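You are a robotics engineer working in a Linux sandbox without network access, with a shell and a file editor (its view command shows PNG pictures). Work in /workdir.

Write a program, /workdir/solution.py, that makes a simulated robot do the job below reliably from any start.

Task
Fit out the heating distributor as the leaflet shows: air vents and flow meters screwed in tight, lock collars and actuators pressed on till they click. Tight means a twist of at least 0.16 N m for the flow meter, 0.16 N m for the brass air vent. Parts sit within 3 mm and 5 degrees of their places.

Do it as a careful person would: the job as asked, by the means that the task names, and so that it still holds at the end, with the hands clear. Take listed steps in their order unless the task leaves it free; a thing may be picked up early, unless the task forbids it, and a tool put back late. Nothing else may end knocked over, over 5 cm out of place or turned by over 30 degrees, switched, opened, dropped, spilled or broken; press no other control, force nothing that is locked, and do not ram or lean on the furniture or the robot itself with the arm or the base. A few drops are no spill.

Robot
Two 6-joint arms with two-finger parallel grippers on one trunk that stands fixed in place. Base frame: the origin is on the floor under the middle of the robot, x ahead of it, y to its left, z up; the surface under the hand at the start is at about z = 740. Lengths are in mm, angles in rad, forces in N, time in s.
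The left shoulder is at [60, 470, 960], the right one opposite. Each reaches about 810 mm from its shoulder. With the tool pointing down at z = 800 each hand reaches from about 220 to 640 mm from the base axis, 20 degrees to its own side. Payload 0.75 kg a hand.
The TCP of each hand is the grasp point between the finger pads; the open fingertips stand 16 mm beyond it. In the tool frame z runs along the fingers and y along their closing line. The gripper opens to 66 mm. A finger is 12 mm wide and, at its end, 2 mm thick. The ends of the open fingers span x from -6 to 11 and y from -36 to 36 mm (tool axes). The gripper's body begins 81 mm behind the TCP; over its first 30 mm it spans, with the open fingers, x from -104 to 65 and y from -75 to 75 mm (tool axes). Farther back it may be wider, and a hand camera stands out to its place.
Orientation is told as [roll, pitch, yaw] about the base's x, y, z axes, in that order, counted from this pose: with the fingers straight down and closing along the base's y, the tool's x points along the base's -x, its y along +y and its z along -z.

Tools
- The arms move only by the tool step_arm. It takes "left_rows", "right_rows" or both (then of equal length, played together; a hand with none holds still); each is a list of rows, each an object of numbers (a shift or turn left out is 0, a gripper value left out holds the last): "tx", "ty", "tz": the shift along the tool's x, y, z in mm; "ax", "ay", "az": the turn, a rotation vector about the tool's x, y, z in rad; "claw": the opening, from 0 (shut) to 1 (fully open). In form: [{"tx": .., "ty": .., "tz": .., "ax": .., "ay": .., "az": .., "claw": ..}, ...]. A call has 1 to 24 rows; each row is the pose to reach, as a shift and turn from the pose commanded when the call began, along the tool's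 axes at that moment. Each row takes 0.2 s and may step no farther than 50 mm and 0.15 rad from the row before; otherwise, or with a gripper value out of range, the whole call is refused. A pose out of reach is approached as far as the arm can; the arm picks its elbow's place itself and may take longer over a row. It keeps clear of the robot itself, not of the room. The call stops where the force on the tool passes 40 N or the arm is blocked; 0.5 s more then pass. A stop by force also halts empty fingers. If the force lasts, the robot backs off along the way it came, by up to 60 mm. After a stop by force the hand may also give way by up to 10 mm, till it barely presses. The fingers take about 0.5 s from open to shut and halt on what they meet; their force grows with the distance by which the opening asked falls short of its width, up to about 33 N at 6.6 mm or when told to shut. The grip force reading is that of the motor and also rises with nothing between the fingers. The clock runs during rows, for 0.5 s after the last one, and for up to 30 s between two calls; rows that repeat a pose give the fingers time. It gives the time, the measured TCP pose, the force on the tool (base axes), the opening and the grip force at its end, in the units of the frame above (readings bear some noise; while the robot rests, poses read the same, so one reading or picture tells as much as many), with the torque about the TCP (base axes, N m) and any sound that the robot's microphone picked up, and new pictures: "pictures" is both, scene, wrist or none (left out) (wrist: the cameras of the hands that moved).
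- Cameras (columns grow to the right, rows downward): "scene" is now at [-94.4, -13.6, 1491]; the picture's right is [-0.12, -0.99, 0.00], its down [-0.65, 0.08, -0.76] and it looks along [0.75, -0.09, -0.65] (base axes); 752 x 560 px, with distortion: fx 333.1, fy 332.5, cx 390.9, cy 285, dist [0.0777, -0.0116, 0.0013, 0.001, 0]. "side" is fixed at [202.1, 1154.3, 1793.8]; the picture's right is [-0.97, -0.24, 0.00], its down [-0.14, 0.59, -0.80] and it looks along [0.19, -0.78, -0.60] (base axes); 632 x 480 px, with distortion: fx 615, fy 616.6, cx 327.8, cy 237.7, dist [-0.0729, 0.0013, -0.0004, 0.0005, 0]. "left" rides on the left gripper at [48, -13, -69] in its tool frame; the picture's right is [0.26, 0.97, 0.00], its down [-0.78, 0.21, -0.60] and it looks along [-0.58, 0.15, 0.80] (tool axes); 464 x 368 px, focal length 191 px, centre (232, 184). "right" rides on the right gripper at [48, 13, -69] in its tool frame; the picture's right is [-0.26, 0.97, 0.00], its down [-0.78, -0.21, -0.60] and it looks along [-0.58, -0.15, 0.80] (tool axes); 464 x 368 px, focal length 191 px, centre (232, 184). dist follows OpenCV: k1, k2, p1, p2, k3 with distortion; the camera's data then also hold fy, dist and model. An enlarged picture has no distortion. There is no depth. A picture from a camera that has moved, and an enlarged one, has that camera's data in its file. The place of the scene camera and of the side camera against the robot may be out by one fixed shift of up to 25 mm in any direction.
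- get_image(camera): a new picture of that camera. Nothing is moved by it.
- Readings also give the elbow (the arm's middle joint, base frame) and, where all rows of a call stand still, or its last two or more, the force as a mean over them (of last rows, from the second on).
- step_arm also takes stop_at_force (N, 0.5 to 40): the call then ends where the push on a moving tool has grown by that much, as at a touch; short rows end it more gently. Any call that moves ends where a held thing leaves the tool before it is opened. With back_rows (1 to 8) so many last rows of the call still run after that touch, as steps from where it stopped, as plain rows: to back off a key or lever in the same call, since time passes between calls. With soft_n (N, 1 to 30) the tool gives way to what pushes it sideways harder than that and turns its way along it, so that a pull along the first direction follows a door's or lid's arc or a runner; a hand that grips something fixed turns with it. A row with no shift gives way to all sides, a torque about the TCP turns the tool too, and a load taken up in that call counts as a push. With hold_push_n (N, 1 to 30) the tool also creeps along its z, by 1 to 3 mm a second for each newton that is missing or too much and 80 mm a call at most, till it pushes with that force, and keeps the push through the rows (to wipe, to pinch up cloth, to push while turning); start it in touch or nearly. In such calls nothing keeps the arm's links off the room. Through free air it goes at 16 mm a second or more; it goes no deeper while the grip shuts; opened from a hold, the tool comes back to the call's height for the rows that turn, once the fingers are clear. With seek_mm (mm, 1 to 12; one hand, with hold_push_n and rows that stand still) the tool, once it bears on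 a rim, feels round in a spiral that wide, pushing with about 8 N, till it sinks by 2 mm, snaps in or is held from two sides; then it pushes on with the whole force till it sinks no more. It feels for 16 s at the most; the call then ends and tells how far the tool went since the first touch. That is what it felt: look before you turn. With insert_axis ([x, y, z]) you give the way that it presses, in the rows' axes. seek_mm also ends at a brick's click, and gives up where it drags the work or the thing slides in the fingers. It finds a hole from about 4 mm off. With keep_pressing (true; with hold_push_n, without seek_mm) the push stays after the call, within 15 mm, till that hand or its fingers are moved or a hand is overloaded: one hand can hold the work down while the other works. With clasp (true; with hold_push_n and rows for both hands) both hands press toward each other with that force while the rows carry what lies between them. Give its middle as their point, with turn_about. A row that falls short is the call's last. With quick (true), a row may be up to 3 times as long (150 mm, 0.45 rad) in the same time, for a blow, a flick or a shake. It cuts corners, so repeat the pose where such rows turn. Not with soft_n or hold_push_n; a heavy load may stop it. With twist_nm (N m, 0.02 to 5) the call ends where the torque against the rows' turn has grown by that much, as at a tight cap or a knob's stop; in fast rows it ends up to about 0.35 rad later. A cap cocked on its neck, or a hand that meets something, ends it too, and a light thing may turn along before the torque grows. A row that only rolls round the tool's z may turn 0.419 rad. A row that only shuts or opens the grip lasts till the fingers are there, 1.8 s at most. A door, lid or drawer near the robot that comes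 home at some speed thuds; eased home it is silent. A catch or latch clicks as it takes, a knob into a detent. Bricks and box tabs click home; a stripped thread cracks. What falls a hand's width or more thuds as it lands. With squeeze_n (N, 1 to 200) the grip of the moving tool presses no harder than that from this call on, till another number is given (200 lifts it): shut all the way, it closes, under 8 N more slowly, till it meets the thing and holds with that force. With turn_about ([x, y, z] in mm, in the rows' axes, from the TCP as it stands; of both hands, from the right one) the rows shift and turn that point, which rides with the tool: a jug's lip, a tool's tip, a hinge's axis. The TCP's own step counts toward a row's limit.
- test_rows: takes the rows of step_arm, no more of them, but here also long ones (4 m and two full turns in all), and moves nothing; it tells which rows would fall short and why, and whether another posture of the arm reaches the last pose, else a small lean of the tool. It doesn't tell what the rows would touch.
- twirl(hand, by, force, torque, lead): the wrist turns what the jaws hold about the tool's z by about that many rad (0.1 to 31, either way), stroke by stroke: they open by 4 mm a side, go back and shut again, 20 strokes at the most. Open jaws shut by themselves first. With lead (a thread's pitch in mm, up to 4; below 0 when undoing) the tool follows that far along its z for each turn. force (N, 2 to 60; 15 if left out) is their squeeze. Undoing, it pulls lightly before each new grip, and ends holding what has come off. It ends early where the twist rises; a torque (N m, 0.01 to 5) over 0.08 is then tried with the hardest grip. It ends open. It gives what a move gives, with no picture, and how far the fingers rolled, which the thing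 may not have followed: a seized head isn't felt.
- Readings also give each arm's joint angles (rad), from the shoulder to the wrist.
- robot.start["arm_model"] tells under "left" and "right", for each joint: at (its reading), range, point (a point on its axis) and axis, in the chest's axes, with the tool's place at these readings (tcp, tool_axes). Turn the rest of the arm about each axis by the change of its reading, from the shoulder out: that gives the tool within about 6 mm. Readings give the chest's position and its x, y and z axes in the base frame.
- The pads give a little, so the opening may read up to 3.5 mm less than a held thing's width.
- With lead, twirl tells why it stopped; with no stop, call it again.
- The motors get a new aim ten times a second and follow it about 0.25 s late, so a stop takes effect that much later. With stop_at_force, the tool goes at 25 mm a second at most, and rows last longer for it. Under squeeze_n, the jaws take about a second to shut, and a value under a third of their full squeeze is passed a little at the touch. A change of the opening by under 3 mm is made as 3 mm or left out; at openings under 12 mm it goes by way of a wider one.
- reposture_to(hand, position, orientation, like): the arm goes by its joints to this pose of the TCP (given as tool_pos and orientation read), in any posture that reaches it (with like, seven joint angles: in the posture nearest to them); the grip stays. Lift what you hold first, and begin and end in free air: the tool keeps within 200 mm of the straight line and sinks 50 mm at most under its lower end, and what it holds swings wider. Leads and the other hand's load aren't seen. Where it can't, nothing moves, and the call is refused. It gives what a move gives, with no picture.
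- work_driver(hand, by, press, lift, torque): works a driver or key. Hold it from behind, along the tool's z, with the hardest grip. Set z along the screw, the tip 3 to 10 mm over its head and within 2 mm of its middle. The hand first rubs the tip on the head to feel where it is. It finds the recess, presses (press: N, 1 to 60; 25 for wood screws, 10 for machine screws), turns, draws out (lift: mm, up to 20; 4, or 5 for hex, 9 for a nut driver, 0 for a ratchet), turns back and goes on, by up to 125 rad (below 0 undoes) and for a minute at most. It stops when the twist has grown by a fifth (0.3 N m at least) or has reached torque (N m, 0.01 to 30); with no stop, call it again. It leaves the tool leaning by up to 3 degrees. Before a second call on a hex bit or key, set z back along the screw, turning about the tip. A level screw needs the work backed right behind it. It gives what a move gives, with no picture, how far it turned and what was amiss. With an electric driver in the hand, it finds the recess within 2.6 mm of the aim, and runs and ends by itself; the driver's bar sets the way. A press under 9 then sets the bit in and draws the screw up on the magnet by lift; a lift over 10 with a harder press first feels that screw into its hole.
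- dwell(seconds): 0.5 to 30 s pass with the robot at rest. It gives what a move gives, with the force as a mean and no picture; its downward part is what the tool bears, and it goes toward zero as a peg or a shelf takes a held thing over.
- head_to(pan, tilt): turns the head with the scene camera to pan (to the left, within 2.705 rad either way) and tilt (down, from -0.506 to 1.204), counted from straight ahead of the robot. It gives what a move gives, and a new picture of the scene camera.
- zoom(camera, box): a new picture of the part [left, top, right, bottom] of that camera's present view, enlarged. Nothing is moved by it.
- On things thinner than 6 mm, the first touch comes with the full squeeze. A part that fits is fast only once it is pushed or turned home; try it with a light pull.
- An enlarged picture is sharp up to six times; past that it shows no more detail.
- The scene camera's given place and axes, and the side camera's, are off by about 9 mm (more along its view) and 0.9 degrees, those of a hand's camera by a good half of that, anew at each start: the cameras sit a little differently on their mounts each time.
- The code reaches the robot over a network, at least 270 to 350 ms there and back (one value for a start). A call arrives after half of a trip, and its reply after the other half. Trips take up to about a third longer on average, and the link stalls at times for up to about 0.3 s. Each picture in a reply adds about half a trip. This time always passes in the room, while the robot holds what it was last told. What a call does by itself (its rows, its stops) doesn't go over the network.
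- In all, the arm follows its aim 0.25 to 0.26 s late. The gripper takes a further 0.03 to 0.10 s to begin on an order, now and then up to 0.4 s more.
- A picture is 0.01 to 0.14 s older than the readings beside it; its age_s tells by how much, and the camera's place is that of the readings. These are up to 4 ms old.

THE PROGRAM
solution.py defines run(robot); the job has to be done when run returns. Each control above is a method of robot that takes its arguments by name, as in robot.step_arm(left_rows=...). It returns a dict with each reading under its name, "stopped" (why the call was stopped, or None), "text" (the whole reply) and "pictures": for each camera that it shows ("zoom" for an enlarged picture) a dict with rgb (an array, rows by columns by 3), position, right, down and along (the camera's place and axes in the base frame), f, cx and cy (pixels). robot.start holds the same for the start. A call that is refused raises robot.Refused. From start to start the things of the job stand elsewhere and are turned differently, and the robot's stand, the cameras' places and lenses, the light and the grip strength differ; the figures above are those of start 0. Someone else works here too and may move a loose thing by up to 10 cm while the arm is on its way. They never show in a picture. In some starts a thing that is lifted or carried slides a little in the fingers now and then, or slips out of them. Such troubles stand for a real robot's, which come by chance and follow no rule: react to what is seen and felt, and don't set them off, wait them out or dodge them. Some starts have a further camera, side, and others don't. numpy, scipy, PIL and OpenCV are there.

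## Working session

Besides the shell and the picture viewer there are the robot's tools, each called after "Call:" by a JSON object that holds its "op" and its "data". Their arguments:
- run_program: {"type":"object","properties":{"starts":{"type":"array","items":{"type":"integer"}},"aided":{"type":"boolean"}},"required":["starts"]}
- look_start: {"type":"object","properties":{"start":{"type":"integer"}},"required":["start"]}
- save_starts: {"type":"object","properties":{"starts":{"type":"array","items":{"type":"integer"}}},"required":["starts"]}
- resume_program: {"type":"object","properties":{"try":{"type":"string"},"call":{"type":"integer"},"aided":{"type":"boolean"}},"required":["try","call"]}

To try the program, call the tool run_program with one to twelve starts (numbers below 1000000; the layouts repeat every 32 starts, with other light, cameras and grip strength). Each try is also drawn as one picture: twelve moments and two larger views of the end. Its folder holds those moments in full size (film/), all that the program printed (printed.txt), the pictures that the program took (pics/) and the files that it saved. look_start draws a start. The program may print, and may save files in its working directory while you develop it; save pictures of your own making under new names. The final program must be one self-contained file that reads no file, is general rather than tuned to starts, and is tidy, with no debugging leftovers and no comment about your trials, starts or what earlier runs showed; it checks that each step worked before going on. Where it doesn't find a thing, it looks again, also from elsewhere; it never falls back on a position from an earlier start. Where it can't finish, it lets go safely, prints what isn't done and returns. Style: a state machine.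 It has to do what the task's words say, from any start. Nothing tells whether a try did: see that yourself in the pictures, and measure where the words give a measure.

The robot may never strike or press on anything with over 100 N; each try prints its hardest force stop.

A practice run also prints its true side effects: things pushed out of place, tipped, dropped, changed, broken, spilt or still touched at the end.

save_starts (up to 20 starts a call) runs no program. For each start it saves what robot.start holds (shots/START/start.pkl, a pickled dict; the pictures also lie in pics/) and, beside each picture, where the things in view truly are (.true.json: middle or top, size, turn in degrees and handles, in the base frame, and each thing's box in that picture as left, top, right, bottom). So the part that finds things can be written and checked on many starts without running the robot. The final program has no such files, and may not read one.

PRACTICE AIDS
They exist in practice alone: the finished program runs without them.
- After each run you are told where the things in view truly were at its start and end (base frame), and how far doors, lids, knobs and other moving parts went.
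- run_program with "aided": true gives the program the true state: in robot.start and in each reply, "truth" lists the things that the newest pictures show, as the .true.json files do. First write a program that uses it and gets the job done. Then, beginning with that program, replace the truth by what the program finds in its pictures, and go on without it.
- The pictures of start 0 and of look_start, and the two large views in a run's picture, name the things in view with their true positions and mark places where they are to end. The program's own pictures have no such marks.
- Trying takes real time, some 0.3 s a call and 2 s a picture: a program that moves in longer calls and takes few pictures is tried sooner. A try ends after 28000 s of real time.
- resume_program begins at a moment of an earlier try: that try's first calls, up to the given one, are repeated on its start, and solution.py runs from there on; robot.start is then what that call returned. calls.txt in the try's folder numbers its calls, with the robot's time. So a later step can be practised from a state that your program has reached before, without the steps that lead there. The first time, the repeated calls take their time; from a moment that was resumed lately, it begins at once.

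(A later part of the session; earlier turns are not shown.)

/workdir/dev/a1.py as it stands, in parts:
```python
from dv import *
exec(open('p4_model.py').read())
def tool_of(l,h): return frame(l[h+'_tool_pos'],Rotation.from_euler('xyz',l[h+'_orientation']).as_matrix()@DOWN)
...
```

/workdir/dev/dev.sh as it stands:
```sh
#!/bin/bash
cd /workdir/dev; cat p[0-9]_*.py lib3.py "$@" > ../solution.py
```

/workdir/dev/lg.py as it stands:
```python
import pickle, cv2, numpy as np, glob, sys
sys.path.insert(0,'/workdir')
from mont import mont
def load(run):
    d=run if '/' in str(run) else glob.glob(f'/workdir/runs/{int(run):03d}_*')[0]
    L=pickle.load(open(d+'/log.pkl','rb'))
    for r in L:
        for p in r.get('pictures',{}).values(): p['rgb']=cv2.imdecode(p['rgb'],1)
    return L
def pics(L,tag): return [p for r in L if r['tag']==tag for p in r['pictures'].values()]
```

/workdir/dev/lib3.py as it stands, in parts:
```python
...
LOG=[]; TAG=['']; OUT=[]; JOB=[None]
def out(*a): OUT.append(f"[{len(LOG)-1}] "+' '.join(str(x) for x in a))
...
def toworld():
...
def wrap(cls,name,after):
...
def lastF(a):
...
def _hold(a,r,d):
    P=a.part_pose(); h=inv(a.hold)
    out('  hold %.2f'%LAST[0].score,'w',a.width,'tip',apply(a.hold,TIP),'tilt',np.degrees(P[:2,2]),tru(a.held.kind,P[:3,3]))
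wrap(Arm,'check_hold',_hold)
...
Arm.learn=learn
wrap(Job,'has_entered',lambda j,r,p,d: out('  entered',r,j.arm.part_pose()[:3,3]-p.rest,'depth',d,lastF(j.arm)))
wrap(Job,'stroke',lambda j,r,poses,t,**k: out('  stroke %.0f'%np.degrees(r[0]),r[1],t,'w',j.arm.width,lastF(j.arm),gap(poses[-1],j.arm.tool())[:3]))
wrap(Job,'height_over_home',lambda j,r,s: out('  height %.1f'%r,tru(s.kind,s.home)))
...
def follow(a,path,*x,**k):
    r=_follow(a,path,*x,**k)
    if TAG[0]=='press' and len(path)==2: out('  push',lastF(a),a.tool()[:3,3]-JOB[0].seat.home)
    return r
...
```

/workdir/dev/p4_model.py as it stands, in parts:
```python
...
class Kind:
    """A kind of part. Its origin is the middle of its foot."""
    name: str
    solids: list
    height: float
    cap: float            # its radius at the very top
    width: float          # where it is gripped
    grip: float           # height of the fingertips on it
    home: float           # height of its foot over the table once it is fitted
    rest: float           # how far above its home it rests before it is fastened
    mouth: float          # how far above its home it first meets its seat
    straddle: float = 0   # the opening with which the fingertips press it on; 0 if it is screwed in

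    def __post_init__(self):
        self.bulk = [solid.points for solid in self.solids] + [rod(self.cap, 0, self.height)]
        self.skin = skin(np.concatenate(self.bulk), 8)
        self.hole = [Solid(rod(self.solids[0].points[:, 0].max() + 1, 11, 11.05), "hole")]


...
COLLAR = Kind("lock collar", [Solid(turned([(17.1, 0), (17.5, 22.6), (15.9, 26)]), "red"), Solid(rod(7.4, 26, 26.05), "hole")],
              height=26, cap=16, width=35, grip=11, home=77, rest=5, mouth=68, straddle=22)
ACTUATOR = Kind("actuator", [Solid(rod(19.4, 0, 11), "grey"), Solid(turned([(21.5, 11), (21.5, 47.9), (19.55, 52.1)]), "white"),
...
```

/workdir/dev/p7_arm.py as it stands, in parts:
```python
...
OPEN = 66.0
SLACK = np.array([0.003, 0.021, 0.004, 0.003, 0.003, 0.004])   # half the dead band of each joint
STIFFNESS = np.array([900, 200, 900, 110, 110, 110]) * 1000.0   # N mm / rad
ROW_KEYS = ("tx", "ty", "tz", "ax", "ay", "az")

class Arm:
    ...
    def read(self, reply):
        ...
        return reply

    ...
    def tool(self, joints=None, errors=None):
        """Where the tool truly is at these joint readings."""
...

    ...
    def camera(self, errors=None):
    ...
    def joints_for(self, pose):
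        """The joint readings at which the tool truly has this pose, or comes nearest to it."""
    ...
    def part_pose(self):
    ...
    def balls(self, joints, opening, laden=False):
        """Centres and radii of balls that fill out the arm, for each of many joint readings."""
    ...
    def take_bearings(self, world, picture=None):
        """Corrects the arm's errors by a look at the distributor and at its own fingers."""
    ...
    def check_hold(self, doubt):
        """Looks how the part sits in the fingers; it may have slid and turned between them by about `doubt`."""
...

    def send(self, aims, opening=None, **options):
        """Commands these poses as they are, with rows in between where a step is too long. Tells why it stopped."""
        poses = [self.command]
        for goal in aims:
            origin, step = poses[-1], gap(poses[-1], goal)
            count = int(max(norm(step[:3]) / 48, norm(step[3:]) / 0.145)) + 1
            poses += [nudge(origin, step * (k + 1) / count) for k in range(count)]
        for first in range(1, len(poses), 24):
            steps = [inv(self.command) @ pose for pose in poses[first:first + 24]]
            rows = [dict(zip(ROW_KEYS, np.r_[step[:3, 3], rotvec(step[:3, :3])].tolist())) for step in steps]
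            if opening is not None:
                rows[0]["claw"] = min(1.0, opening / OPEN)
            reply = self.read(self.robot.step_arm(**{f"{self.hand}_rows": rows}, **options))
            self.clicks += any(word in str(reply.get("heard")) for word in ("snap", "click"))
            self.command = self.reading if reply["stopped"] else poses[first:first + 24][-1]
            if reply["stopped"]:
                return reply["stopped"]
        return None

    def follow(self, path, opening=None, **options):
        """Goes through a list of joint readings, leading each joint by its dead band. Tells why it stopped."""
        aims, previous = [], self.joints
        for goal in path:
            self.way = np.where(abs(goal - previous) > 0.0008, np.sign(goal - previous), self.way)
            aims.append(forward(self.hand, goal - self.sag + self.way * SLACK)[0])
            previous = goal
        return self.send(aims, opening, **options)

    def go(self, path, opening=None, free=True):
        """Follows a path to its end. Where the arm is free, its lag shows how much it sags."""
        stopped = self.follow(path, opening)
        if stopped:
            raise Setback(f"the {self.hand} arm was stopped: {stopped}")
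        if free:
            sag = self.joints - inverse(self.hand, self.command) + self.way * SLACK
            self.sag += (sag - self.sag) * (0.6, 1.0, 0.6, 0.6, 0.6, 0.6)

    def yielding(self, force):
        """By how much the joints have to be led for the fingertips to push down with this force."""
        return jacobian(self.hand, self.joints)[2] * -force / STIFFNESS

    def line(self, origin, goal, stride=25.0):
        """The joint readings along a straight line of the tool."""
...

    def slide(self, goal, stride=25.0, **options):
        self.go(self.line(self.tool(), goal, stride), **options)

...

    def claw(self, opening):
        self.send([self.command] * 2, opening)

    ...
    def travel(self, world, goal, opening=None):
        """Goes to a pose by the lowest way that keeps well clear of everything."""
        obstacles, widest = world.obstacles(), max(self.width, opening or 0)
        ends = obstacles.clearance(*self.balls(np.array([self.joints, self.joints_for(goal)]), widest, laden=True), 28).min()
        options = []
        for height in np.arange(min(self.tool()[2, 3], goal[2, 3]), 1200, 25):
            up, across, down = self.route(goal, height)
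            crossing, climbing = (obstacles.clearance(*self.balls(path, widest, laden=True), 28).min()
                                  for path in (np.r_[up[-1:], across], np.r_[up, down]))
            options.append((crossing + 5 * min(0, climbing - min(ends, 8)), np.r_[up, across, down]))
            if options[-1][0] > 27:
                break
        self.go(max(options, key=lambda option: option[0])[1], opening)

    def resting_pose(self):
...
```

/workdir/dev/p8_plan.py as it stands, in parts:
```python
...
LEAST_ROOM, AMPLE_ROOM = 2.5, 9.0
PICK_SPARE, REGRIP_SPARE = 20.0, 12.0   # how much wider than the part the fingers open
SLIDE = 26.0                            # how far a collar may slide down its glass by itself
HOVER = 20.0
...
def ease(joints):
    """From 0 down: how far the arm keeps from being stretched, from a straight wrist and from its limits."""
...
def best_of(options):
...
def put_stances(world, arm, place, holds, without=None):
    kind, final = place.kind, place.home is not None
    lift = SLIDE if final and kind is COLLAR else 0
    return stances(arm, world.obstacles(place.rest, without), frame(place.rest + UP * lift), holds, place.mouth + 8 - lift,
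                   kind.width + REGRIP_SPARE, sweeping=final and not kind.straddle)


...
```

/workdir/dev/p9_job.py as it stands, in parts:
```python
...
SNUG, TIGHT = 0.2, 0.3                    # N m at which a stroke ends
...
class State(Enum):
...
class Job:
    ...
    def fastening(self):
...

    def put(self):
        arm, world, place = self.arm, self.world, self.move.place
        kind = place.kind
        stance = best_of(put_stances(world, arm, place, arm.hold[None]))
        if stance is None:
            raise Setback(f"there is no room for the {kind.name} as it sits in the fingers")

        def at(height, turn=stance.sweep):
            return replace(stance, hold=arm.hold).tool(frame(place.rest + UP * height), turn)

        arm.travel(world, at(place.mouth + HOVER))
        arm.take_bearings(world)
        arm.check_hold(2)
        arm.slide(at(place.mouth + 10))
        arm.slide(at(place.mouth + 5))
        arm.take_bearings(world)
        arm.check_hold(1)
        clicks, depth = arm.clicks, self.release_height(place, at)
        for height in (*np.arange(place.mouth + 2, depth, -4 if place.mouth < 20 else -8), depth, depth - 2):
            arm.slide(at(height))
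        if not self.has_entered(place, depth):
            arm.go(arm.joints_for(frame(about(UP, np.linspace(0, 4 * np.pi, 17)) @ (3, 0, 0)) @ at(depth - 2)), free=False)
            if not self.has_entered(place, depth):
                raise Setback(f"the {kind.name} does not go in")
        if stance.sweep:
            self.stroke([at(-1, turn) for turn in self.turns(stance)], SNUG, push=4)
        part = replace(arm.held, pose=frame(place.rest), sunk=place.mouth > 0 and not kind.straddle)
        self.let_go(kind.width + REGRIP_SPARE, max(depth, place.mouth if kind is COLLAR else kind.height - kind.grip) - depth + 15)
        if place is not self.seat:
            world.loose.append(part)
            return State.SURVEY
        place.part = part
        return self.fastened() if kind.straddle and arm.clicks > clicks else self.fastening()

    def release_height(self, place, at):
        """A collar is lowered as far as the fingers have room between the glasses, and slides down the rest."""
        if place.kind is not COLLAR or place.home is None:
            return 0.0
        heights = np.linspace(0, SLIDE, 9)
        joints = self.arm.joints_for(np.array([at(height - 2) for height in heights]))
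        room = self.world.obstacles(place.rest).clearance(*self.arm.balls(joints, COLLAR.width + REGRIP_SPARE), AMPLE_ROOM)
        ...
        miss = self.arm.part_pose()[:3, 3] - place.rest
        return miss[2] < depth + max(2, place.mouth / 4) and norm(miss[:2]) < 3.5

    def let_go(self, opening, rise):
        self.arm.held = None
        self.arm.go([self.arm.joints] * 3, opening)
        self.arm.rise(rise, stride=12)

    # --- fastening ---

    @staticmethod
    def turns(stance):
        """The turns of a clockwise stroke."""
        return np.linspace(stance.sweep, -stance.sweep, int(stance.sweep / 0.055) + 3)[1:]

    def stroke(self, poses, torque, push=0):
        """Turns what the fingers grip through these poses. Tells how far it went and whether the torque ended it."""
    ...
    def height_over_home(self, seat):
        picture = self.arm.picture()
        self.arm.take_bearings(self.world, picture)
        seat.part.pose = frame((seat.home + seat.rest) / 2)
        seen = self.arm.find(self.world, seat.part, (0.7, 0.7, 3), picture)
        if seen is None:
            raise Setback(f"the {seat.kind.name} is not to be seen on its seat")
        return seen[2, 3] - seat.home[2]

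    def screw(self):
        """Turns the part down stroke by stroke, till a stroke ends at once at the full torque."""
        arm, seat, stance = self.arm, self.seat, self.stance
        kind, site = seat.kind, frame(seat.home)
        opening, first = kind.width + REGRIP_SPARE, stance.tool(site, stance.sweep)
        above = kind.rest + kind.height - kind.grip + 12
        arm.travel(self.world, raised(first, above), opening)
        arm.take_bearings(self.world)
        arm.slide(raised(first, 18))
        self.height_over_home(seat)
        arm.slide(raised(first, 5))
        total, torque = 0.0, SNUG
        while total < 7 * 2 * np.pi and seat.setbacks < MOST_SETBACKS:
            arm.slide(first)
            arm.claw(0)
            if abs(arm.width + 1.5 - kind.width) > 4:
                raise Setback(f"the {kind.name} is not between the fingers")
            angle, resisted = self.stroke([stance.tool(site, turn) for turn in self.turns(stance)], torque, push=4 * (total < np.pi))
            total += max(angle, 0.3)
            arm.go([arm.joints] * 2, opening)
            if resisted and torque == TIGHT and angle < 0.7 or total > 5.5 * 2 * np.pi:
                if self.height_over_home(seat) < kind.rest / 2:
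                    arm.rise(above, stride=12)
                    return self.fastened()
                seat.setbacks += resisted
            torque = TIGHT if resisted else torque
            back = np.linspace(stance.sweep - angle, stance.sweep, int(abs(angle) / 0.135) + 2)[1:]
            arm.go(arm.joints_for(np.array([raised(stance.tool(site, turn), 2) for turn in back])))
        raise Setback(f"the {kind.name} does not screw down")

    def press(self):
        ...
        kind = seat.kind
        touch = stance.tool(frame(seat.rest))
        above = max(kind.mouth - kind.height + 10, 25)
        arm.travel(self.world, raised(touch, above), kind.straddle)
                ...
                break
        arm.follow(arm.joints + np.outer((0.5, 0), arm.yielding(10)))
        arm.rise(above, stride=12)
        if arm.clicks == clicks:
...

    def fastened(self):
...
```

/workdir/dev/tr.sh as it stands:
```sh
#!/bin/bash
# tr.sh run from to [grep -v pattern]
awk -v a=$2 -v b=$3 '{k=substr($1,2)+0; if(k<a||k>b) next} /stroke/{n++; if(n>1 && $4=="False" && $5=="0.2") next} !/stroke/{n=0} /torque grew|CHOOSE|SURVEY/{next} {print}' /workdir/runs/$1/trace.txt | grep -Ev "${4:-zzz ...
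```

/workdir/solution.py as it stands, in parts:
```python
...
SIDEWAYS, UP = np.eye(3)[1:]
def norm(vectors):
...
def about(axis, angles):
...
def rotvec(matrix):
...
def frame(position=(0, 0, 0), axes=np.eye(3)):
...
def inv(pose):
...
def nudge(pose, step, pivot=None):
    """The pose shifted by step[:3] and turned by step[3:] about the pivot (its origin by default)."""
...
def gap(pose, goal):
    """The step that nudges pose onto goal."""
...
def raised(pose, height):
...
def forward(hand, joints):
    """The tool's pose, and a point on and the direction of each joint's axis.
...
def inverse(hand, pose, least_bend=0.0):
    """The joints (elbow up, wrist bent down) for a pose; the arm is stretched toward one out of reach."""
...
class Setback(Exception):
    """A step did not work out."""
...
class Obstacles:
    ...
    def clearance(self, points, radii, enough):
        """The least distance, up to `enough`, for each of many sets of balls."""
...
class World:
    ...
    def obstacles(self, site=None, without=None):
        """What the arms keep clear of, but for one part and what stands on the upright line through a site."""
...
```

```bash
cd /workdir/dev && python3 - <<'E'
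s=open('p7_arm.py').read()
s=s.replace('''SLACK = np.array([0.003, 0.021, 0.004, 0.003, 0.003, 0.004])   # half the dead band of each joint
STIFFNESS = np.array([900, 200, 900, 110, 110, 110]) * 1000.0   # N mm / rad
''','''SLACK = np.array([0.0017, 0.021, 0.0055, 0.003, 0.003, 0.004])   # half the dead band of each joint
SAG = np.array([0, 0.009, 0, 0, 0, 0])                           # of the joints, once a stop has reset the command
STIFFNESS = np.array([900, 200, 900, 110, 110, 110]) * 1000.0    # N mm / rad
''')
a=s.index('    def send(self'); b=s.index('    def yielding(')
s=s[:a]+'''    def send(self, aims, opening=None, **options):
        """Commands these poses as they are, with rows in between where a step is too long. Tells why it stopped."""
        poses = [self.command]
        for goal in aims:
            origin, step = poses[-1], gap(poses[-1], goal)
            count = int(max(norm(step[:3]) / 48, norm(step[3:]) / 0.145)) + 1
            poses += [nudge(origin, step * (k + 1) / count) for k in range(count)]
        for first in range(1, len(poses), 24):
            steps = [inv(self.command) @ pose for pose in poses[first:first + 24]]
            rows = [dict(zip(ROW_KEYS, np.r_[step[:3, 3], rotvec(step[:3, :3])].tolist())) for step in steps]
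            if opening is not None:
                rows[0]["claw"] = min(1.0, opening / OPEN)
            reply = self.read(self.robot.step_arm(**{f"{self.hand}_rows": rows}, **options))
            self.clicks += any(word in str(reply.get("heard")) for word in ("snap", "click"))
            self.command = poses[first:first + 24][-1]
            if reply["stopped"]:
                self.command, self.sag = self.reading, SAG.copy()
                return reply["stopped"]
        return None

    def follow(self, path, opening=None, **options):
        """Goes through a list of joint readings, leading each joint by its dead band. Tells why it stopped."""
        aims, previous = [], self.joints
        for goal in path:
            self.way = np.where(abs(goal - previous) > 0.0008, np.sign(goal - previous), self.way)
            aims.append(forward(self.hand, goal - self.sag + self.way * SLACK)[0])
            previous = goal
        return self.send(aims, opening, **options)

    def bear(self, path, force=0.0, opening=None):
        """Follows a path along which the hand may touch something, pushing down with about this force."""
        stopped = self.follow(path + self.yielding(force), opening)
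        if stopped:
            raise Setback(f"the {self.hand} arm was stopped: {stopped}")

    def go(self, path, opening=None):
        """Follows a path through free air; the lag at its end shows how much the arm sags."""
        self.bear(path, opening=opening)
        sag = self.joints - inverse(self.hand, self.command) + self.way * SLACK
        self.sag += (sag - self.sag) * (0.7, 0.9, 0.7, 0.7, 0.7, 0.7)

    def relax(self, opening=None):
        """Stops pushing, and stays where it is."""
        self.way = np.zeros(6)
        self.bear(np.array([self.joints] * 2), opening=opening)

'''+s[b:]
a=s.index('    def slide(self'); b=s.index('    def claw(')
s=s[:a]+'''    def slide(self, goal, stride=25.0):
        self.go(self.line(self.tool(), goal, stride))

    def settle(self, goal):
        """Goes to a pose and corrects what it misses it by."""
        for _ in range(4):
            self.slide(goal)
            miss = gap(self.tool(), goal)
            if norm(miss[:2]) < 0.7 and abs(miss[2]) < 2.5:
                return

    def rise(self, height, stride=25.0):
        goal = raised(self.tool(), height)
        for _ in range(3):
            self.slide(goal, stride)
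            if self.tool()[2, 3] > goal[2, 3] - 6:
                return

'''+s[b:]
s=s.replace('''        self.go(max(options, key=lambda option: option[0])[1], opening)
''','''        self.go(max(options, key=lambda option: option[0])[1])
        if opening is not None and abs(opening - self.width) > 3:
            self.claw(opening)
''')
s=s.replace('''        obstacles, widest = world.obstacles(), max(self.width, opening or 0)
        ends = obstacles.clearance(*self.balls(np.array([self.joints, self.joints_for(goal)]), widest, laden=True), 28).min()
''','''        obstacles = world.obstacles()
        ends = obstacles.clearance(*self.balls(np.array([self.joints, self.joints_for(goal)]), self.width, laden=True), 28).min()
''').replace("self.balls(path, widest, laden=True)","self.balls(path, self.width, laden=True)")
s=s.replace('"""Goes to a pose by the lowest way that keeps well clear of everything."""','"""Goes to a pose by the lowest way that keeps well clear of everything, and sets the fingers there."""')
open('p7_arm.py','w').write(s)

s=open('p4_model.py').read()
s=s.replace('''    mouth: float          # how far above its home it first meets its seat
''','''    mouth: float          # how far above its home it has to be in line with its seat
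    sleeve: float = 0     # how far its seat reaches into it before that
''')
s=s.replace("rest=5, mouth=68, straddle=22","rest=5, mouth=46, sleeve=22, straddle=22")
open('p4_model.py','w').write(s)

s=open('p8_plan.py').read()
s=s.replace("holds, place.mouth + 8 - lift,","holds, place.mouth + kind.sleeve + 8 - lift,")
open('p8_plan.py','w').write(s)

s=open('p9_job.py').read()
a=s.index('    def put(self)'); b=s.index('    # --- fastening')
s=s[:a]+'''    def put(self):
        arm, world, place = self.arm, self.world, self.move.place
        kind, final = place.kind, place is self.seat
        stance = best_of(put_stances(world, arm, place, arm.hold[None]))
        if stance is None:
            raise Setback(f"there is no room for the {kind.name} as it sits in the fingers")

        def at(height, turn=stance.sweep):
            return replace(stance, hold=arm.hold).tool(frame(place.rest + UP * height), turn)

        clear = place.mouth + kind.sleeve * final
        arm.travel(world, at(clear + HOVER))
        for height, doubt in ((clear + 9, 2), (place.mouth + 4, 1)):
            arm.take_bearings(world)
            arm.check_hold(doubt)
            arm.settle(at(height))
        clicks, depth = arm.clicks, self.release_height(place, at)
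        sunk = self.lower(place, at, max(depth, place.mouth - 12))
        if sunk and depth < place.mouth - 12:
            self.lower(place, at, depth)
        arm.take_bearings(world)
        arm.check_hold(1.5)
        miss = arm.part_pose()[:3, 3] - place.rest
        if miss[2] > (place.mouth + 4 if clear > place.mouth else max(2.5, place.mouth / 2)) or norm(miss[:2]) > 4:
            raise Setback(f"the {kind.name} does not go in")
        if stance.sweep:
            self.stroke([at(-1, turn) for turn in self.turns(stance)], SNUG, push=4)
        part = replace(arm.held, pose=frame(place.rest), sunk=place.mouth > 0 and not kind.straddle)
        self.let_go(kind.width + REGRIP_SPARE, max(clear - miss[2], kind.height - kind.grip) + 15)
        if not final:
            world.loose.append(part)
            return State.SURVEY
        place.part = part
        return self.fastened() if kind.straddle and arm.clicks > clicks else self.fastening()

    def release_height(self, place, at):
        """A collar is lowered as far as the fingers have room between the glasses, and slides down the rest."""
        if place.kind is not COLLAR or place.home is None:
            return 0.0
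        heights = np.linspace(0, SLIDE, 9)
        joints = self.arm.joints_for(np.array([at(height - 2) for height in heights]))
        room = self.world.obstacles(place.rest).clearance(*self.arm.balls(joints, COLLAR.width + REGRIP_SPARE), AMPLE_ROOM)
        return min(heights[(room > 5) & np.isfinite(ease(joints))], default=SLIDE)

    def lower(self, place, at, height):
        """Lowers the part to a height with a light push; where it hangs on a rim, moves it in circles till it sinks."""
        arm, angles = self.arm, np.linspace(0, 3 * np.pi, 19)
        arm.bear(arm.line(arm.tool(), at(height), 2.5), 2)
        for radius in (2, 3.5, 0):
            if arm.part_pose()[2, 3] - place.rest[2] < height + np.clip((place.mouth - height) / 2, 2, 6):
                return True
            if radius:
                circle = about(UP, angles) @ (radius, 0, 0) * np.sin(angles / 3)[:, None] ** 0.25
                arm.bear(arm.joints_for(frame(circle) @ at(height)), 2)
        return False

    def let_go(self, opening, rise):
        self.arm.relax()
        self.arm.held = None
        self.arm.claw(opening)
        self.arm.rise(rise, stride=12)

'''+s[b:]
s=s.replace("""            arm.go([arm.joints] * 2, opening)
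""","""            arm.relax(opening)
""")
s=s.replace("above = max(kind.mouth - kind.height + 10, 25)","above = max(kind.mouth + kind.sleeve - kind.height + 10, 25)")
s=s.replace("""        if seen is None:
            raise Setback(f"the {seat.kind.name} is not to be seen on its seat")""","""        if seen is None:
            seat.part = None
            raise Setback(f"the {seat.kind.name} is not to be seen on its seat")""")
s=s.replace("""        arm.follow(arm.joints + np.outer((0.5, 0), arm.yielding(10)))
""","""        arm.relax()
""")
open('p9_job.py','w').write(s)

s=open('lib3.py').read()
s=s.replace("""wrap(Job,'has_entered',lambda j,r,p,d: out('  entered',r,j.arm.part_pose()[:3,3]-p.rest,'depth',d,lastF(j.arm)))
""","""wrap(Job,'lower',lambda j,r,p,at,d: out('  lower',r,j.arm.part_pose()[:3,3]-p.rest,'to',d,lastF(j.arm)))
wrap(Arm,'bear',lambda a,r,path,*x,**k: len(path)==19 and x and out('  circle',a.part_pose()[:3,3]-JOB[0].move.place.rest,lastF(a)))
wrap(Arm,'settle',lambda a,r,g: out('  settled',gap(g,a.tool())[:3]))
""")
s=s.replace("""    P=a.part_pose(); h=inv(a.hold)
""","""    P=a.part_pose(); h=inv(a.hold); LOG[-1]['est']=(a.held.kind.name,a.hand,P,a.camera(),toworld(),a.hold)
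""")
s=s.replace("if TAG[0]=='press' and len(path)==2: out","if TAG[0]=='press' and len(path)==2 and a.way.any(): out")
open('lib3.py','w').write(s)
E
./dev.sh; python3 -c "import ast;ast.parse(open('/workdir/solution.py').read())"
```

```text
(no output)
```

Call:
{"op": "run_program", "data": {"starts": [1,3,4,5], "aided": true}}

```text
start 1: the program ran to its end; ended at 376 s after 223 calls; force stops 0; side effects: hm vent1 is still touched; picture: runs/017_start1/film.png
truly, at the start (base frame, mm): brass air vent middle [540.0, 269.0, 787.0], turned -88.0 degrees; brass air vent middle [542.0, 199.0, 787.0], turned -88.0 degrees; flow meter middle [472.0, 293.0, 788.0], turned -88.0 degrees; flow meter middle [473.0, 233.0, 788.0], turned -88.0 degrees; flow meter middle [475.0, 173.0, 788.0], turned -88.0 degrees; red lock collar middle [399.0, -250.0, 753.0], turned -108.0 degrees; red lock collar middle [477.0, -295.0, 753.0], turned -88.0 degrees; red lock collar middle [387.0, -326.0, 753.0], turned -75.0 degrees; white valve actuator middle [580.0, -190.0, 767.0], turned -94.0 degrees; white valve actuator middle [671.0, -342.0, 767.0], turned -52.0 degrees; white valve actuator middle [535.0, -387.0, 767.0], turned -91.0 degrees; drilled wooden block middle [507.0, 234.0, 751.0], turned -88.0 degrees
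truly, at the end (base frame, mm): brass air vent middle [304.0, -557.0, 1058.0], turned 169.0 degrees; brass air vent middle [332.0, -62.0, 756.0], turned -133.0 degrees; flow meter middle [471.0, 293.0, 788.0], turned -88.0 degrees; flow meter middle [473.0, 233.0, 788.0], turned -88.0 degrees; flow meter middle [475.0, 173.0, 788.0], turned -88.0 degrees; red lock collar middle [399.0, -250.0, 753.0], turned -108.0 degrees; red lock collar middle [477.0, -295.0, 753.0], turned -88.0 degrees; red lock collar middle [387.0, -326.0, 753.0], turned -75.0 degrees; white valve actuator middle [580.0, -190.0, 767.0], turned -94.0 degrees; white valve actuator middle [671.0, -342.0, 767.0], turned -52.0 degrees; white valve actuator middle [535.0, -387.0, 767.0], turned -91.0 degrees
PICK: the air vent is not where it was seen
PUT: the air vent is not to be made out between the fingers
PUT: the air vent is not to be made out between the fingers
PUT: the air vent is not to be made out between the fingers
PUT: the air vent is not to be made out between the fingers
PUT: the air vent is not to be made out between the fingers
PUT: the air vent is not to be made out between the fingers
PUT: the air vent is not to be made out between the fingers
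PUT: the air vent is not to be made out between the fingers
PUT: the air vent is not to be made out between the fingers
PUT: the air vent is not to be made out between the fingers
Not done: air vent, air vent, flow meter, flow meter, flow meter, lock collar, lock collar, lock collar, actuator, actuator, actuator

start 3: the program ran to its end; ended at 1909 s after 930 calls; force stops 6, the hardest at 50 N; side effects: hm head3 is still touched; picture: runs/017_start3/film.png
truly, at the start (base frame, mm): brass air vent middle [486.0, 299.0, 787.0], turned -122.0 degrees; brass air vent middle [449.0, 240.0, 787.0], turned -122.0 degrees; flow meter middle [443.0, 356.0, 788.0], turned -122.0 degrees; flow meter middle [410.0, 306.0, 788.0], turned -122.0 degrees; flow meter middle [378.0, 255.0, 788.0], turned -122.0 degrees; red lock collar middle [409.0, -261.0, 753.0], turned -87.0 degrees; red lock collar middle [463.0, -283.0, 753.0], turned -99.0 degrees; red lock collar middle [509.0, -366.0, 753.0], turned -76.0 degrees; white valve actuator middle [589.0, -198.0, 767.0], turned -86.0 degrees; white valve actuator middle [580.0, -308.0, 767.0], turned -91.0 degrees; white valve actuator middle [668.0, -337.0, 767.0], turned -79.0 degrees; drilled wooden block middle [439.0, 287.0, 751.0], turned -122.0 degrees
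truly, at the end (base frame, mm): brass air vent middle [339.0, -176.0, 756.0], turned 68.0 degrees; brass air vent middle [600.0, -132.0, 847.0], turned -57.0 degrees; flow meter middle [500.0, -65.0, 848.0], turned -52.0 degrees; flow meter middle [500.0, -10.0, 848.0], turned -60.0 degrees; flow meter middle [500.0, 45.0, 848.0], turned -43.0 degrees; red lock collar middle [500.0, 45.0, 831.0], turned -5.0 degrees; red lock collar middle [500.0, -10.0, 831.0], turned 2.0 degrees; red lock collar middle [500.0, -65.0, 830.0], turned -2.0 degrees; white valve actuator middle [589.0, -198.0, 767.0], turned -86.0 degrees; white valve actuator middle [580.0, -308.0, 767.0], turned -91.0 degrees; white valve actuator middle [278.0, -548.0, 1037.0], turned -56.0 degrees
PICK: the air vent is not where it was seen
PRESS: the left arm was stopped: stopped in row 2 (left hand): the force on the tool passed its limit at 44 N (the readings are from after the stop); the commanded pose is now the measured one
PRESS: the left arm was stopped: stopped in row 2 (left hand): the force on the tool passed its limit at 49 N (the readings are from after the stop); the commanded pose is now the measured one
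PRESS: the left arm was stopped: stopped in row 2 (left hand): the force on the tool passed its limit at 44 N (the readings are from after the stop); the commanded pose is now the measured one
PRESS: the left arm was stopped: stopped in row 2 (left hand): the force on the tool passed its limit at 46 N (the readings are from after the stop); the commanded pose is now the measured one
PRESS: the left arm was stopped: stopped in row 2 (left hand): the force on the tool passed its limit at 50 N (the readings are from after the stop); the commanded pose is now the measured one
PRESS: the left arm was stopped: stopped in row 2 (left hand): the force on the tool passed its limit at 44 N (the readings are from after the stop); the commanded pose is now the measured one
PRESS: the lock collar is not to be seen on its seat
PUT: there is no room for the actuator as it sits in the fingers
PUT: there is no room for the actuator as it sits in the fingers
PUT: there is no room for the actuator as it sits in the fingers
PUT: there is no room for the actuator as it sits in the fingers
PUT: there is no room for the actuator as it sits in the fingers
PUT: there is no room for the actuator as it sits in the fingers
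PUT: there is no room for the actuator as it sits in the fingers
PUT: there is no room for the actuator as it sits in the fingers
PUT: there is no room for the actuator as it sits in the fingers
PUT: there is no room for the actuator as it sits in the fingers
PUT: there is no room for the actuator as it sits in the fingers
Not done: air vent, lock collar, lock collar, actuator, actuator, actuator

start 4: the program ran to its end; ended at 1834 s after 865 calls; force stops 3, the hardest at 55 N; side effects: hm head3 is still touched; picture: runs/017_start4/film.png
truly, at the start (base frame, mm): brass air vent middle [487.0, 316.0, 787.0], turned -114.0 degrees; brass air vent middle [459.0, 252.0, 787.0], turned -114.0 degrees; flow meter middle [435.0, 367.0, 788.0], turned -114.0 degrees; flow meter middle [411.0, 312.0, 788.0], turned -114.0 degrees; flow meter middle [387.0, 257.0, 788.0], turned -114.0 degrees; red lock collar middle [456.0, -196.0, 753.0], turned -83.0 degrees; red lock collar middle [363.0, -232.0, 753.0], turned -124.0 degrees; red lock collar middle [413.0, -296.0, 753.0], turned -98.0 degrees; white valve actuator middle [643.0, -287.0, 767.0], turned -59.0 degrees; white valve actuator middle [554.0, -347.0, 767.0], turned -92.0 degrees; white valve actuator middle [703.0, -358.0, 767.0], turned -97.0 degrees; drilled wooden block middle [442.0, 298.0, 751.0], turned -114.0 degrees
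truly, at the end (base frame, mm): brass air vent middle [600.0, -132.0, 847.0], turned -149.0 degrees; brass air vent middle [382.0, -121.0, 756.0], turned 79.0 degrees; flow meter middle [500.0, 45.0, 848.0], turned -154.0 degrees; flow meter middle [500.0, -10.0, 848.0], turned -149.0 degrees; flow meter middle [500.0, -65.0, 848.0], turned -173.0 degrees; red lock collar middle [500.0, -65.0, 830.0], turned -120.0 degrees; red lock collar middle [500.0, 45.0, 830.0], turned -151.0 degrees; red lock collar middle [500.0, -10.0, 830.0], turned -117.0 degrees; white valve actuator middle [643.0, -287.0, 767.0], turned -59.0 degrees; white valve actuator middle [554.0, -347.0, 767.0], turned -92.0 degrees; white valve actuator middle [276.0, -571.0, 1040.0], turned -124.0 degrees; drilled wooden block middle [442.0, 298.0, 751.0], turned -114.0 degrees
PICK: the air vent is not where it was seen
PRESS: the left arm was stopped: stopped in row 2 (left hand): the force on the tool passed its limit at 45 N (the readings are from after the stop); the commanded pose is now the measured one
PRESS: the left arm was stopped: stopped in row 2 (left hand): the force on the tool passed its limit at 51 N (the readings are from after the stop); the commanded pose is now the measured one
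PRESS: the left arm was stopped: stopped in row 2 (left hand): the force on the tool passed its limit at 55 N (the readings are from after the stop); the commanded pose is now the measured one
PUT: there is no room for the actuator as it sits in the fingers
PUT: there is no room for the actuator as it sits in the fingers
PUT: there is no room for the actuator as it sits in the fingers
PUT: there is no room for the actuator as it sits in the fingers
PUT: there is no room for the actuator as it sits in the fingers
PUT: there is no room for the actuator as it sits in the fingers
PUT: there is no room for the actuator as it sits in the fingers
PUT: there is no room for the actuator as it sits in the fingers
PUT: there is no room for the actuator as it sits in the fingers
PUT: there is no room for the actuator as it sits in the fingers
PUT: there is no room for the actuator as it sits in the fingers
Not done: air vent, actuator, actuator, actuator

start 5: the program ran to its end; ended at 178 s after 78 calls; force stops 0; side effects: hm vent2 is still touched; hm vent2 does not stay where it was left; picture: runs/017_start5/film.png
truly, at the start (base frame, mm): brass air vent middle [439.0, 260.0, 787.0], turned -88.0 degrees; brass air vent middle [441.0, 190.0, 787.0], turned -88.0 degrees; flow meter middle [370.0, 283.0, 788.0], turned -88.0 degrees; flow meter middle [372.0, 223.0, 788.0], turned -88.0 degrees; flow meter middle [374.0, 163.0, 788.0], turned -88.0 degrees; red lock collar middle [507.0, -218.0, 753.0], turned -69.0 degrees; red lock collar middle [464.0, -321.0, 753.0], turned -74.0 degrees; red lock collar middle [417.0, -392.0, 753.0], turned -76.0 degrees; white valve actuator middle [451.0, -150.0, 767.0], turned -92.0 degrees; white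 valve actuator middle [542.0, -321.0, 767.0], turned -112.0 degrees; white valve actuator middle [664.0, -390.0, 767.0], turned -113.0 degrees; drilled wooden block middle [406.0, 224.0, 751.0], turned -88.0 degrees
truly, at the end (base frame, mm): brass air vent middle [439.0, 260.0, 787.0], turned -88.0 degrees; brass air vent middle [243.0, -559.0, 1023.0], turned -116.0 degrees; flow meter middle [370.0, 283.0, 788.0], turned -88.0 degrees; flow meter middle [372.0, 223.0, 788.0], turned -88.0 degrees; flow meter middle [373.0, 162.0, 788.0], turned -85.0 degrees; red lock collar middle [507.0, -218.0, 753.0], turned -69.0 degrees; red lock collar middle [464.0, -321.0, 753.0], turned -74.0 degrees; red lock collar middle [417.0, -392.0, 753.0], turned -76.0 degrees; white valve actuator middle [451.0, -150.0, 767.0], turned -92.0 degrees; white valve actuator middle [542.0, -321.0, 767.0], turned -112.0 degrees; white valve actuator middle [664.0, -390.0, 767.0], turned -113.0 degrees
PICK: the air vent is not to be made out between the fingers
RECOVER: the air vent is not to be made out between the fingers
RECOVER: the air vent is not to be made out between the fingers
RECOVER: the air vent is not to be made out between the fingers
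RECOVER: the air vent is not to be made out between the fingers
RECOVER: the air vent is not to be made out between the fingers
RECOVER: the air vent is not to be made out between the fingers
RECOVER: the air vent is not to be made out between the fingers
RECOVER: the air vent is not to be made out between the fingers
RECOVER: the air vent is not to be made out between the fingers
RECOVER: the air vent is not to be made out between the fingers
Not done: air vent, air vent, flow meter, flow meter, flow meter, lock collar, lock collar, lock collar, actuator, actuator, actuator
```

```bash
cd /workdir/dev; ./tr.sh 017_start1 20 150 "bearings" | head -70
```

```text
[32] loose met[454 232] met[456 172] met[452 292] ven[521 269] ven[523 199] col[ 380 -250] col[ 458 -294] col[ 368 -325] act[ 561 -189] act[ 516 -385]
[32] move air vent [523.1 199.4 751. ] l t0.50 h-60±0 m8.7 -> [480.9 45.1 811. ] 6.0
[32] PICK t=91 cpu=41
[34] closed 53.0 F[-5.9 2.4 1.7] Tz -0.07
[35] find 0.29 n88 [-2.2 0.3 1.3] TRUE d[-0.7 -0.1 0. ] tilt 0
[38] find 0.40 n107 [ 0.2 -0.3 0.7] TRUE d[ 1.4 -0.4 -1.3] tilt 0
[41] closed 31.5 F[-0.3 1.3 7.4] Tz -0.1
[45] hold 0.34 w 31.5 tip [ 1. 0.1 36.8] tilt [-0.4 0.6] TRUE d[ 1.2 0.2 -1.5] tilt 0
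[45] PUT t=126 cpu=42
[48] hold 0.33 w 31.5 tip [ 1. 0.1 36.8] tilt [-0.1 0. ] TRUE d[ 0.3 0.3 -2.1] tilt 0
[52] settled [ 1. 0. -0.5]
[54] hold 0.31 w 31.5 tip [ 1.1 0.1 36.8] tilt [0.1 0.2] TRUE d[ 0.9 0.2 -1.3] tilt 1
[55] settled [ 0.3 -0.4 1.6]
[56] lower True [-0.2 0.2 1. ] to 0.0 F[-2.7 3.5 6.8] Tz -0.07
[58] hold 0.31 w 31.5 tip [ 0.9 0.1 36.8] tilt [-0.3 -0.2] TRUE d[-0.1 -0.2 -1.1] tilt 1
[65] loose ven[481 45] met[454 232] met[452 292] met[456 172] ven[521 269] col[ 458 -294] col[ 380 -250] col[ 368 -325] act[ 561 -189] act[ 516 -385] 
[65] move air vent [480.9 45.1 811. ] r t0.60 h50±0 m8.8 -> [ 581.4 -131.3 816. ] 8.4
[65] PICK t=154 cpu=46
[68] closed 53.0 F[-7.8 -9.1 0.5] Tz 0.02
[69] find 0.22 n99 [-17.3 -10.7 -1.6] TRUE d[-0. -0. 0.] tilt 0
[72] find 0.17 n99 None TRUE d[17.3 10.7 1.6] tilt 0
[72] SETBACK the air vent is not where it was seen
[72] RECOVER t=170 cpu=47
[79] loose met[454 232] met[452 292] met[456 172] ven[521 269] col[ 458 -294] col[ 380 -250] col[ 368 -325] act[ 561 -189] act[ 516 -385] act[ 652 -34
[79] move air vent [521. 269.4 751. ] l t0.50 h10±0 m8.6 -> [480.9 45.1 811. ] 6.0
[79] PICK t=183 cpu=53
[81] closed 52.5 F[-9.4 6.6 -0.1] Tz -0.01
[82] find 0.27 n85 [-2.4 0.1 0.6] TRUE d[-0.8 -0.2 0. ] tilt 0
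[85] find 0.38 n111 [ 0.4 -0.7 1.5] TRUE d[ 1.5 -0.3 -0.6] tilt 0
[88] closed 31.5 F[-9.2 5.7 3.3] Tz -0.05
[91] hold 0.39 w 31.5 tip [ 1.7 0.2 37.9] tilt [ 0.2 -0.1] TRUE d[ 2.2 0.3 -1.6] tilt 1
[91] PUT t=208 cpu=54
[94] hold 0.32 w 31.5 tip [ 1.8 0.1 37.9] tilt [ 0.2 -0.1] TRUE d[ 0.2 -0.8 -2.1] tilt 1
[96] settled [ 0.2 -0.3 -0. ]
[98] hold 0.33 w 31.5 tip [ 1.8 0.1 37.9] tilt [-0. -0.] TRUE d[ 0.7 -0.6 -2. ] tilt 0
[102] settled [-2.3 1.9 -3.7]
[103] lower True [-0.2 -0.4 1. ] to 0.0 F[ 1.6 -2.8 5.9] Tz -0.05
[105] hold 0.34 w 31.5 tip [ 1.8 0.1 38. ] tilt [0.1 0.3] TRUE d[ 0.7 -0.6 -1.4] tilt 0
[112] loose ven[481 45] met[456 172] met[452 292] met[454 232] col[ 458 -294] col[ 380 -250] col[ 368 -326] act[ 561 -189] act[ 516 -385] act[ 652 -34
[112] move air vent [480.9 45.1 811. ] r t0.60 h50±0 m8.8 -> [ 581.4 -131.3 816. ] 8.4
[112] PICK t=237 cpu=59
[115] find 0.33 n84 [-0.6 -0. 0.9] TRUE d[-0. -0. 0.] tilt 0
[118] find 0.35 n103 [-0.5 0.4 1.4] TRUE d[ 0.6 0. -0.9] tilt 0
[121] closed 31.5 F[1.1 0. 6.5] Tz 0.03
[125] hold 0.35 w 31.5 tip [ 1.2 -0.1 37.1] tilt [-0.8 -0.7] TRUE d[ 0.9 -0.4 -1. ] tilt 0
[125] PUT t=260 cpu=60
[128] hold 0.30 w 31.5 tip [ 1.3 -0. 37.2] tilt [-0.7 0.2] TRUE d[-0.2 0.9 -1.4] tilt 1
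[129] settled [0.3 0.4 0.4]
[131] hold 0.26 w 31.5 tip [ 1.3 -0. 37.2] tilt [0.2 0. ] TRUE d[-0. 0.3 -1.4] tilt 0
[135] settled [-0.9 -1.3 -1.2]
[136] lower True [-0.3 -0.7 1.2] to 0.0 F[-6.5 -3. 1.6] Tz 0.13
[138] SETBACK the air vent is not to be made out between the fingers
[138] RECOVER t=275 cpu=61
[140] hold 0.30 w 31.5 tip [ 0.7 -0. 37.7] tilt [-0.2 -1.5] TRUE d[-0.4 -1. -0.7] tilt 1
[140] PUT t=278 cpu=61
[143] hold 0.29 w 31.5 tip [ 0.7 0. 37.7] tilt [-0.5 -0.1] TRUE d[-0.5 0. -1.4] tilt 1
[146] settled [ 0.1 -0. 0.5]
[148] SETBACK the air vent is not to be made out between the fingers
[148] RECOVER t=286 cpu=63
```

```bash
cd /workdir/dev && export OMP_NUM_THREADS=1 OPENBLAS_NUM_THREADS=1; ./tr.sh 017_start5 30 62 "bearings"; python3 sh.py /workdir/runs/017_start5 1 1 | tr '|' '\n' | tail -12 | tr '\n' '|'; python3 sh.py /workdir/runs/017_start1 3 1.0 69 72 131 138 115 148; cp ../m.png ../m1.png
```

```text
[32] loose met[380 204] met[382 144] met[378 264] ven[449 172] ven[447 242] col[ 513 -236] col[ 470 -338] col[ 423 -409] act[ 457 -168] act[ 669 -408]
[32] move air vent [449.2 171.5 751. ] r t1.10 h35±0 m5.2 -> [ 606.7 -150.3 816. ] 4.6
[32] PICK t=91 cpu=38
[35] closed 53.0 F[-2.7 -7. 2.6] Tz -0.23
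[36] find 0.48 n95 [-4.2 0.6 0.1] TRUE d[-0.7 0.3 0. ] tilt 0
[39] find 0.41 n112 [0.5 0.3 0.5] TRUE d[ 3.5 -0.3 -0.1] tilt 0
[42] closed 31.4 F[-1.1 -3.5 3.9] Tz 0.03
[47] SETBACK the air vent is not to be made out between the fingers
[47] RECOVER t=127 cpu=39
[49] SETBACK the air vent is not to be made out between the fingers
[49] RECOVER t=130 cpu=40
[51] SETBACK the air vent is not to be made out between the fingers
[51] RECOVER t=133 cpu=41
[54] SETBACK the air vent is not to be made out between the fingers
[54] RECOVER t=137 cpu=41
[56] SETBACK the air vent is not to be made out between the fingers
[56] RECOVER t=140 cpu=42
[58] SETBACK the air vent is not to be made out between the fingers
[58] RECOVER t=142 cpu=43
[62] SETBACK the air vent is not to be made out between the fingers
[62] RECOVER t=148 cpu=44
 47 zoom pick right | 49 zoom recover right | 51 zoom recover right | 54 zoom recover right | 56 zoom recover right | 58 zoom recover right | 62 zoom recover right | 65 zoom recover right | 69 zoom recover right | 72 zoom recover right | 76 zoom recover right | 
```

View /workdir/m1.png

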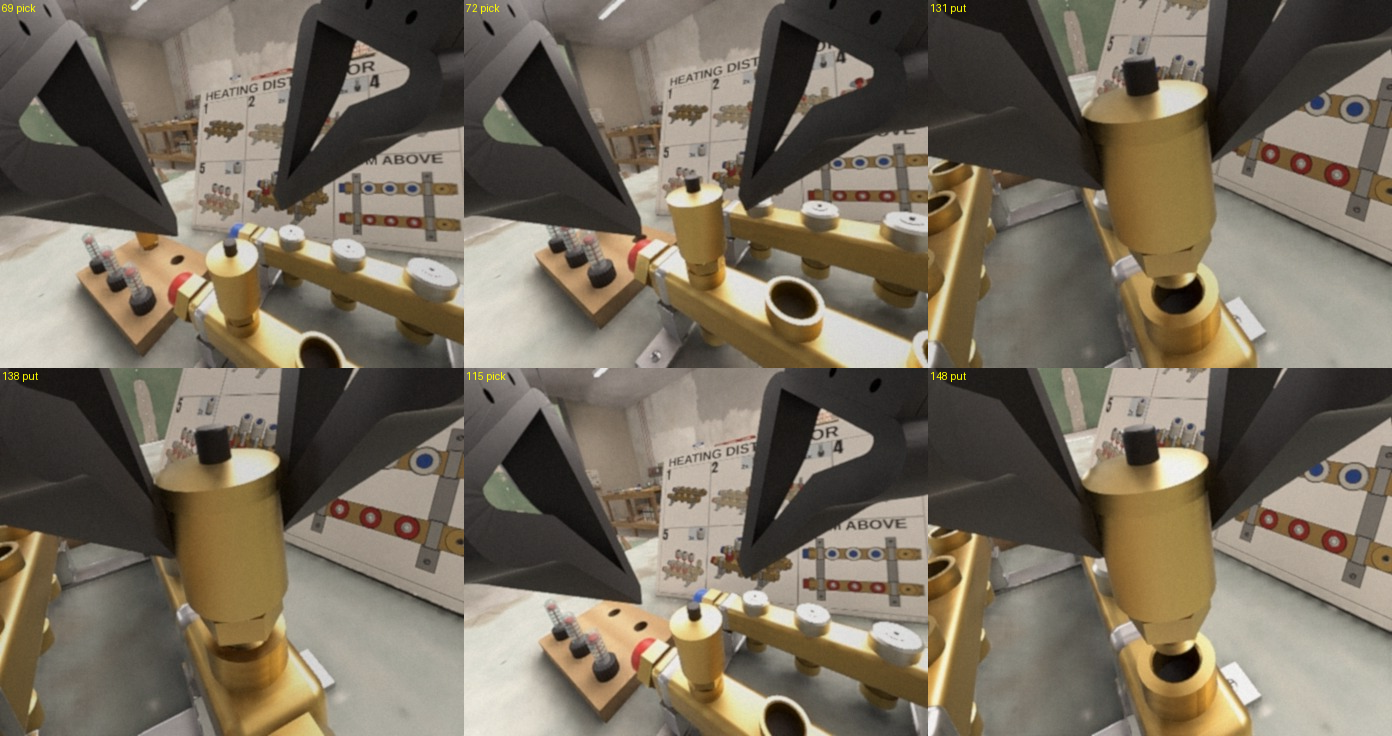

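```bash
cd /workdir/dev && for s in 3 4; do grep -B4 -m1 "SETBACK the air" ../runs/017_start$s/trace.txt | sed 's/  */ /g' | cut -c1-120; done; n=$(grep -m1 "PRESS t" ../runs/017_start4/trace.txt | cut -d']' -f1 | tr -d '['); ./tr.sh 017_start4 $((n-25)) $((n+135)) "bearings|settled|closed|loose|hold|find" | cut -c1-130
```

```text
[67] PICK t=150 cpu=46
[70] closed 53.0 F[-8.1 -9.4 -1.2] Tz 0.06
[71] find 0.23 n87 [-15.3 -9.1 -0.4] TRUE d[-0. -2. 0.] tilt 0 yaw -102.0
[74] find 0.18 n103 None TRUE d[15.3 7.1 0.4] tilt 0 yaw -102.0
[74] SETBACK the air vent is not where it was seen
[63] PICK t=154 cpu=48
[66] closed 52.9 F[-10.5 -10.8 -0.7] Tz 0.05
[67] find 0.21 n93 [-15.4 -6.7 -0.8] TRUE d[-1. -1. 0.] tilt 0 yaw -166.0
[70] find 0.17 n108 None TRUE d[14.4 5.7 0.8] tilt 0 yaw -166.0
[70] SETBACK the air vent is not where it was seen
[649] PUT t=1439 cpu=108
[662] circle [-0.5 -0.4 25.8] F[-7.5 -5.3 1.8] Tz -0.04
[662] lower True [-0.5 -0.4 25.8] to 29 F[-7.5 -5.3 1.8] Tz -0.04
[663] lower True [-0.3 -0.6 0.7] to 0.0 F[-0.5 -0.7 4.9] Tz 0.05
[668] fasten r t0.50 h45±0 m9.0
[668] PRESS t=1470 cpu=111
[672] push F[0.6 3. 3.3] Tz 0.03 [-0.8 -0.2 64.7]
[673] height 1.5 TRUE d[0. 0. 1.] tilt 0
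[676] push F[ 1.1 0.1 17.8] Tz 0.04 [-0.2 -1.7 42.6]
[677] >> snap
[677] push F[-2.4 -3.4 21.2] Tz -0.01 [-0.4 -2.2 41.7]
[683] move lock collar [ 413.6 -285.6 740. ] r t0.50 h75±0 m8.4 -> [502.4 -0.8 822. ] 8.5
[683] PICK t=1492 cpu=115
[695] PUT t=1512 cpu=116
[706] lower True [ 0.4 1.4 34.7] to 29 F[-0.4 -1.7 13.7] Tz 0.02
[708] circle [ 1.2 1.5 34.6] F[-20.2 -20.8 9.3] Tz 0.03
[709] circle [ 0.9 1.4 34.3] F[-20. -20.9 8.7] Tz -0.01
[709] lower False [ 0.9 1.4 34.3] to 22.75 F[-20. -20.9 8.7] Tz -0.01
[716] fasten l t0.50 h-25±0 m8.8
[716] PRESS t=1555 cpu=119
[722] height 2.4 TRUE d[ 0. -0. 1.] tilt 0
[723] push F[-10.7 3.5 29.9] Tz 0.19 [-4.5 -8.9 84.5]
[724] >> stopped in row 2 (left hand): the force on the tool passed its limit at 45 N (the readings are from after the 
[724] push F[ 2. -3. 3.2] Tz 0.04 [-4.3 -9.1 85. ]
[724] SETBACK the left arm was stopped: stopped in row 2 (left hand): the force on the tool passed its limit at 45 N (the readings
[724] RECOVER t=1570 cpu=120
[731] fasten l t0.50 h-25±0 m8.8
[731] PRESS t=1582 cpu=125
[736] push F[-6. -1.1 19.7] Tz 0.31 [-10. -9.3 82.7]
[737] height 2.0 TRUE d[ 0. -0. 1.] tilt 0
[738] >> stopped in row 2 (left hand): the force on the tool passed its limit at 51 N (the readings are from after the 
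[738] push F[-1.3 0.9 5.6] Tz 0.09 [-10.7 -9. 83.1]
[738] SETBACK the left arm was stopped: stopped in row 2 (left hand): the force on the tool passed its limit at 51 N (the readings
[738] RECOVER t=1602 cpu=125
[745] fasten l t0.50 h-25±0 m8.8
[745] PRESS t=1614 cpu=130
[750] push F[-2.4 -2.8 19.8] Tz 0.22 [-6.6 -8.1 84.1]
[751] height 2.1 TRUE d[ 0. -0. 1.] tilt 0
[752] push F[-11.1 3.2 36.1] Tz 0.46 [-6.2 -8.5 84. ]
[753] >> stopped in row 2 (left hand): the force on the tool passed its limit at 55 N (the readings are from after the 
[753] push F[-7.9 9.3 1.7] Tz 0.0 [-6.8 -7.7 84.7]
[753] SETBACK the left arm was stopped: stopped in row 2 (left hand): the force on the tool passed its limit at 55 N (the readings
[753] RECOVER t=1634 cpu=130
[760] fasten l t0.50 h-25±0 m8.8
[760] PRESS t=1646 cpu=135
[765] push F[ 3.6 -5.2 3.9] Tz 0.07 [-2.4 -2.2 62.9]
[766] height 1.9 TRUE d[ 0. -0. 1.] tilt 0
[769] push F[-4.1 3.1 16.6] Tz 0.09 [-1.6 1.2 43.4]
[770] >> snap
[770] push F[-4.4 3.5 22.3] Tz -0.02 [-2.1 1.8 42.2]
[776] move lock collar [ 364.4 -221.3 740. ] r t0.60 h95±0 m8.1 -> [502.7 54.2 822. ] 8.2
[776] PICK t=1680 cpu=141
[788] PUT t=1702 cpu=142
[803] circle [-2.1 -1.1 25.2] F[-13.4 -13.8 -0.3] Tz -0.04
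[803] lower True [-2.1 -1.1 25.2] to 29 F[-13.4 -13.8 -0.3] Tz -0.04
```

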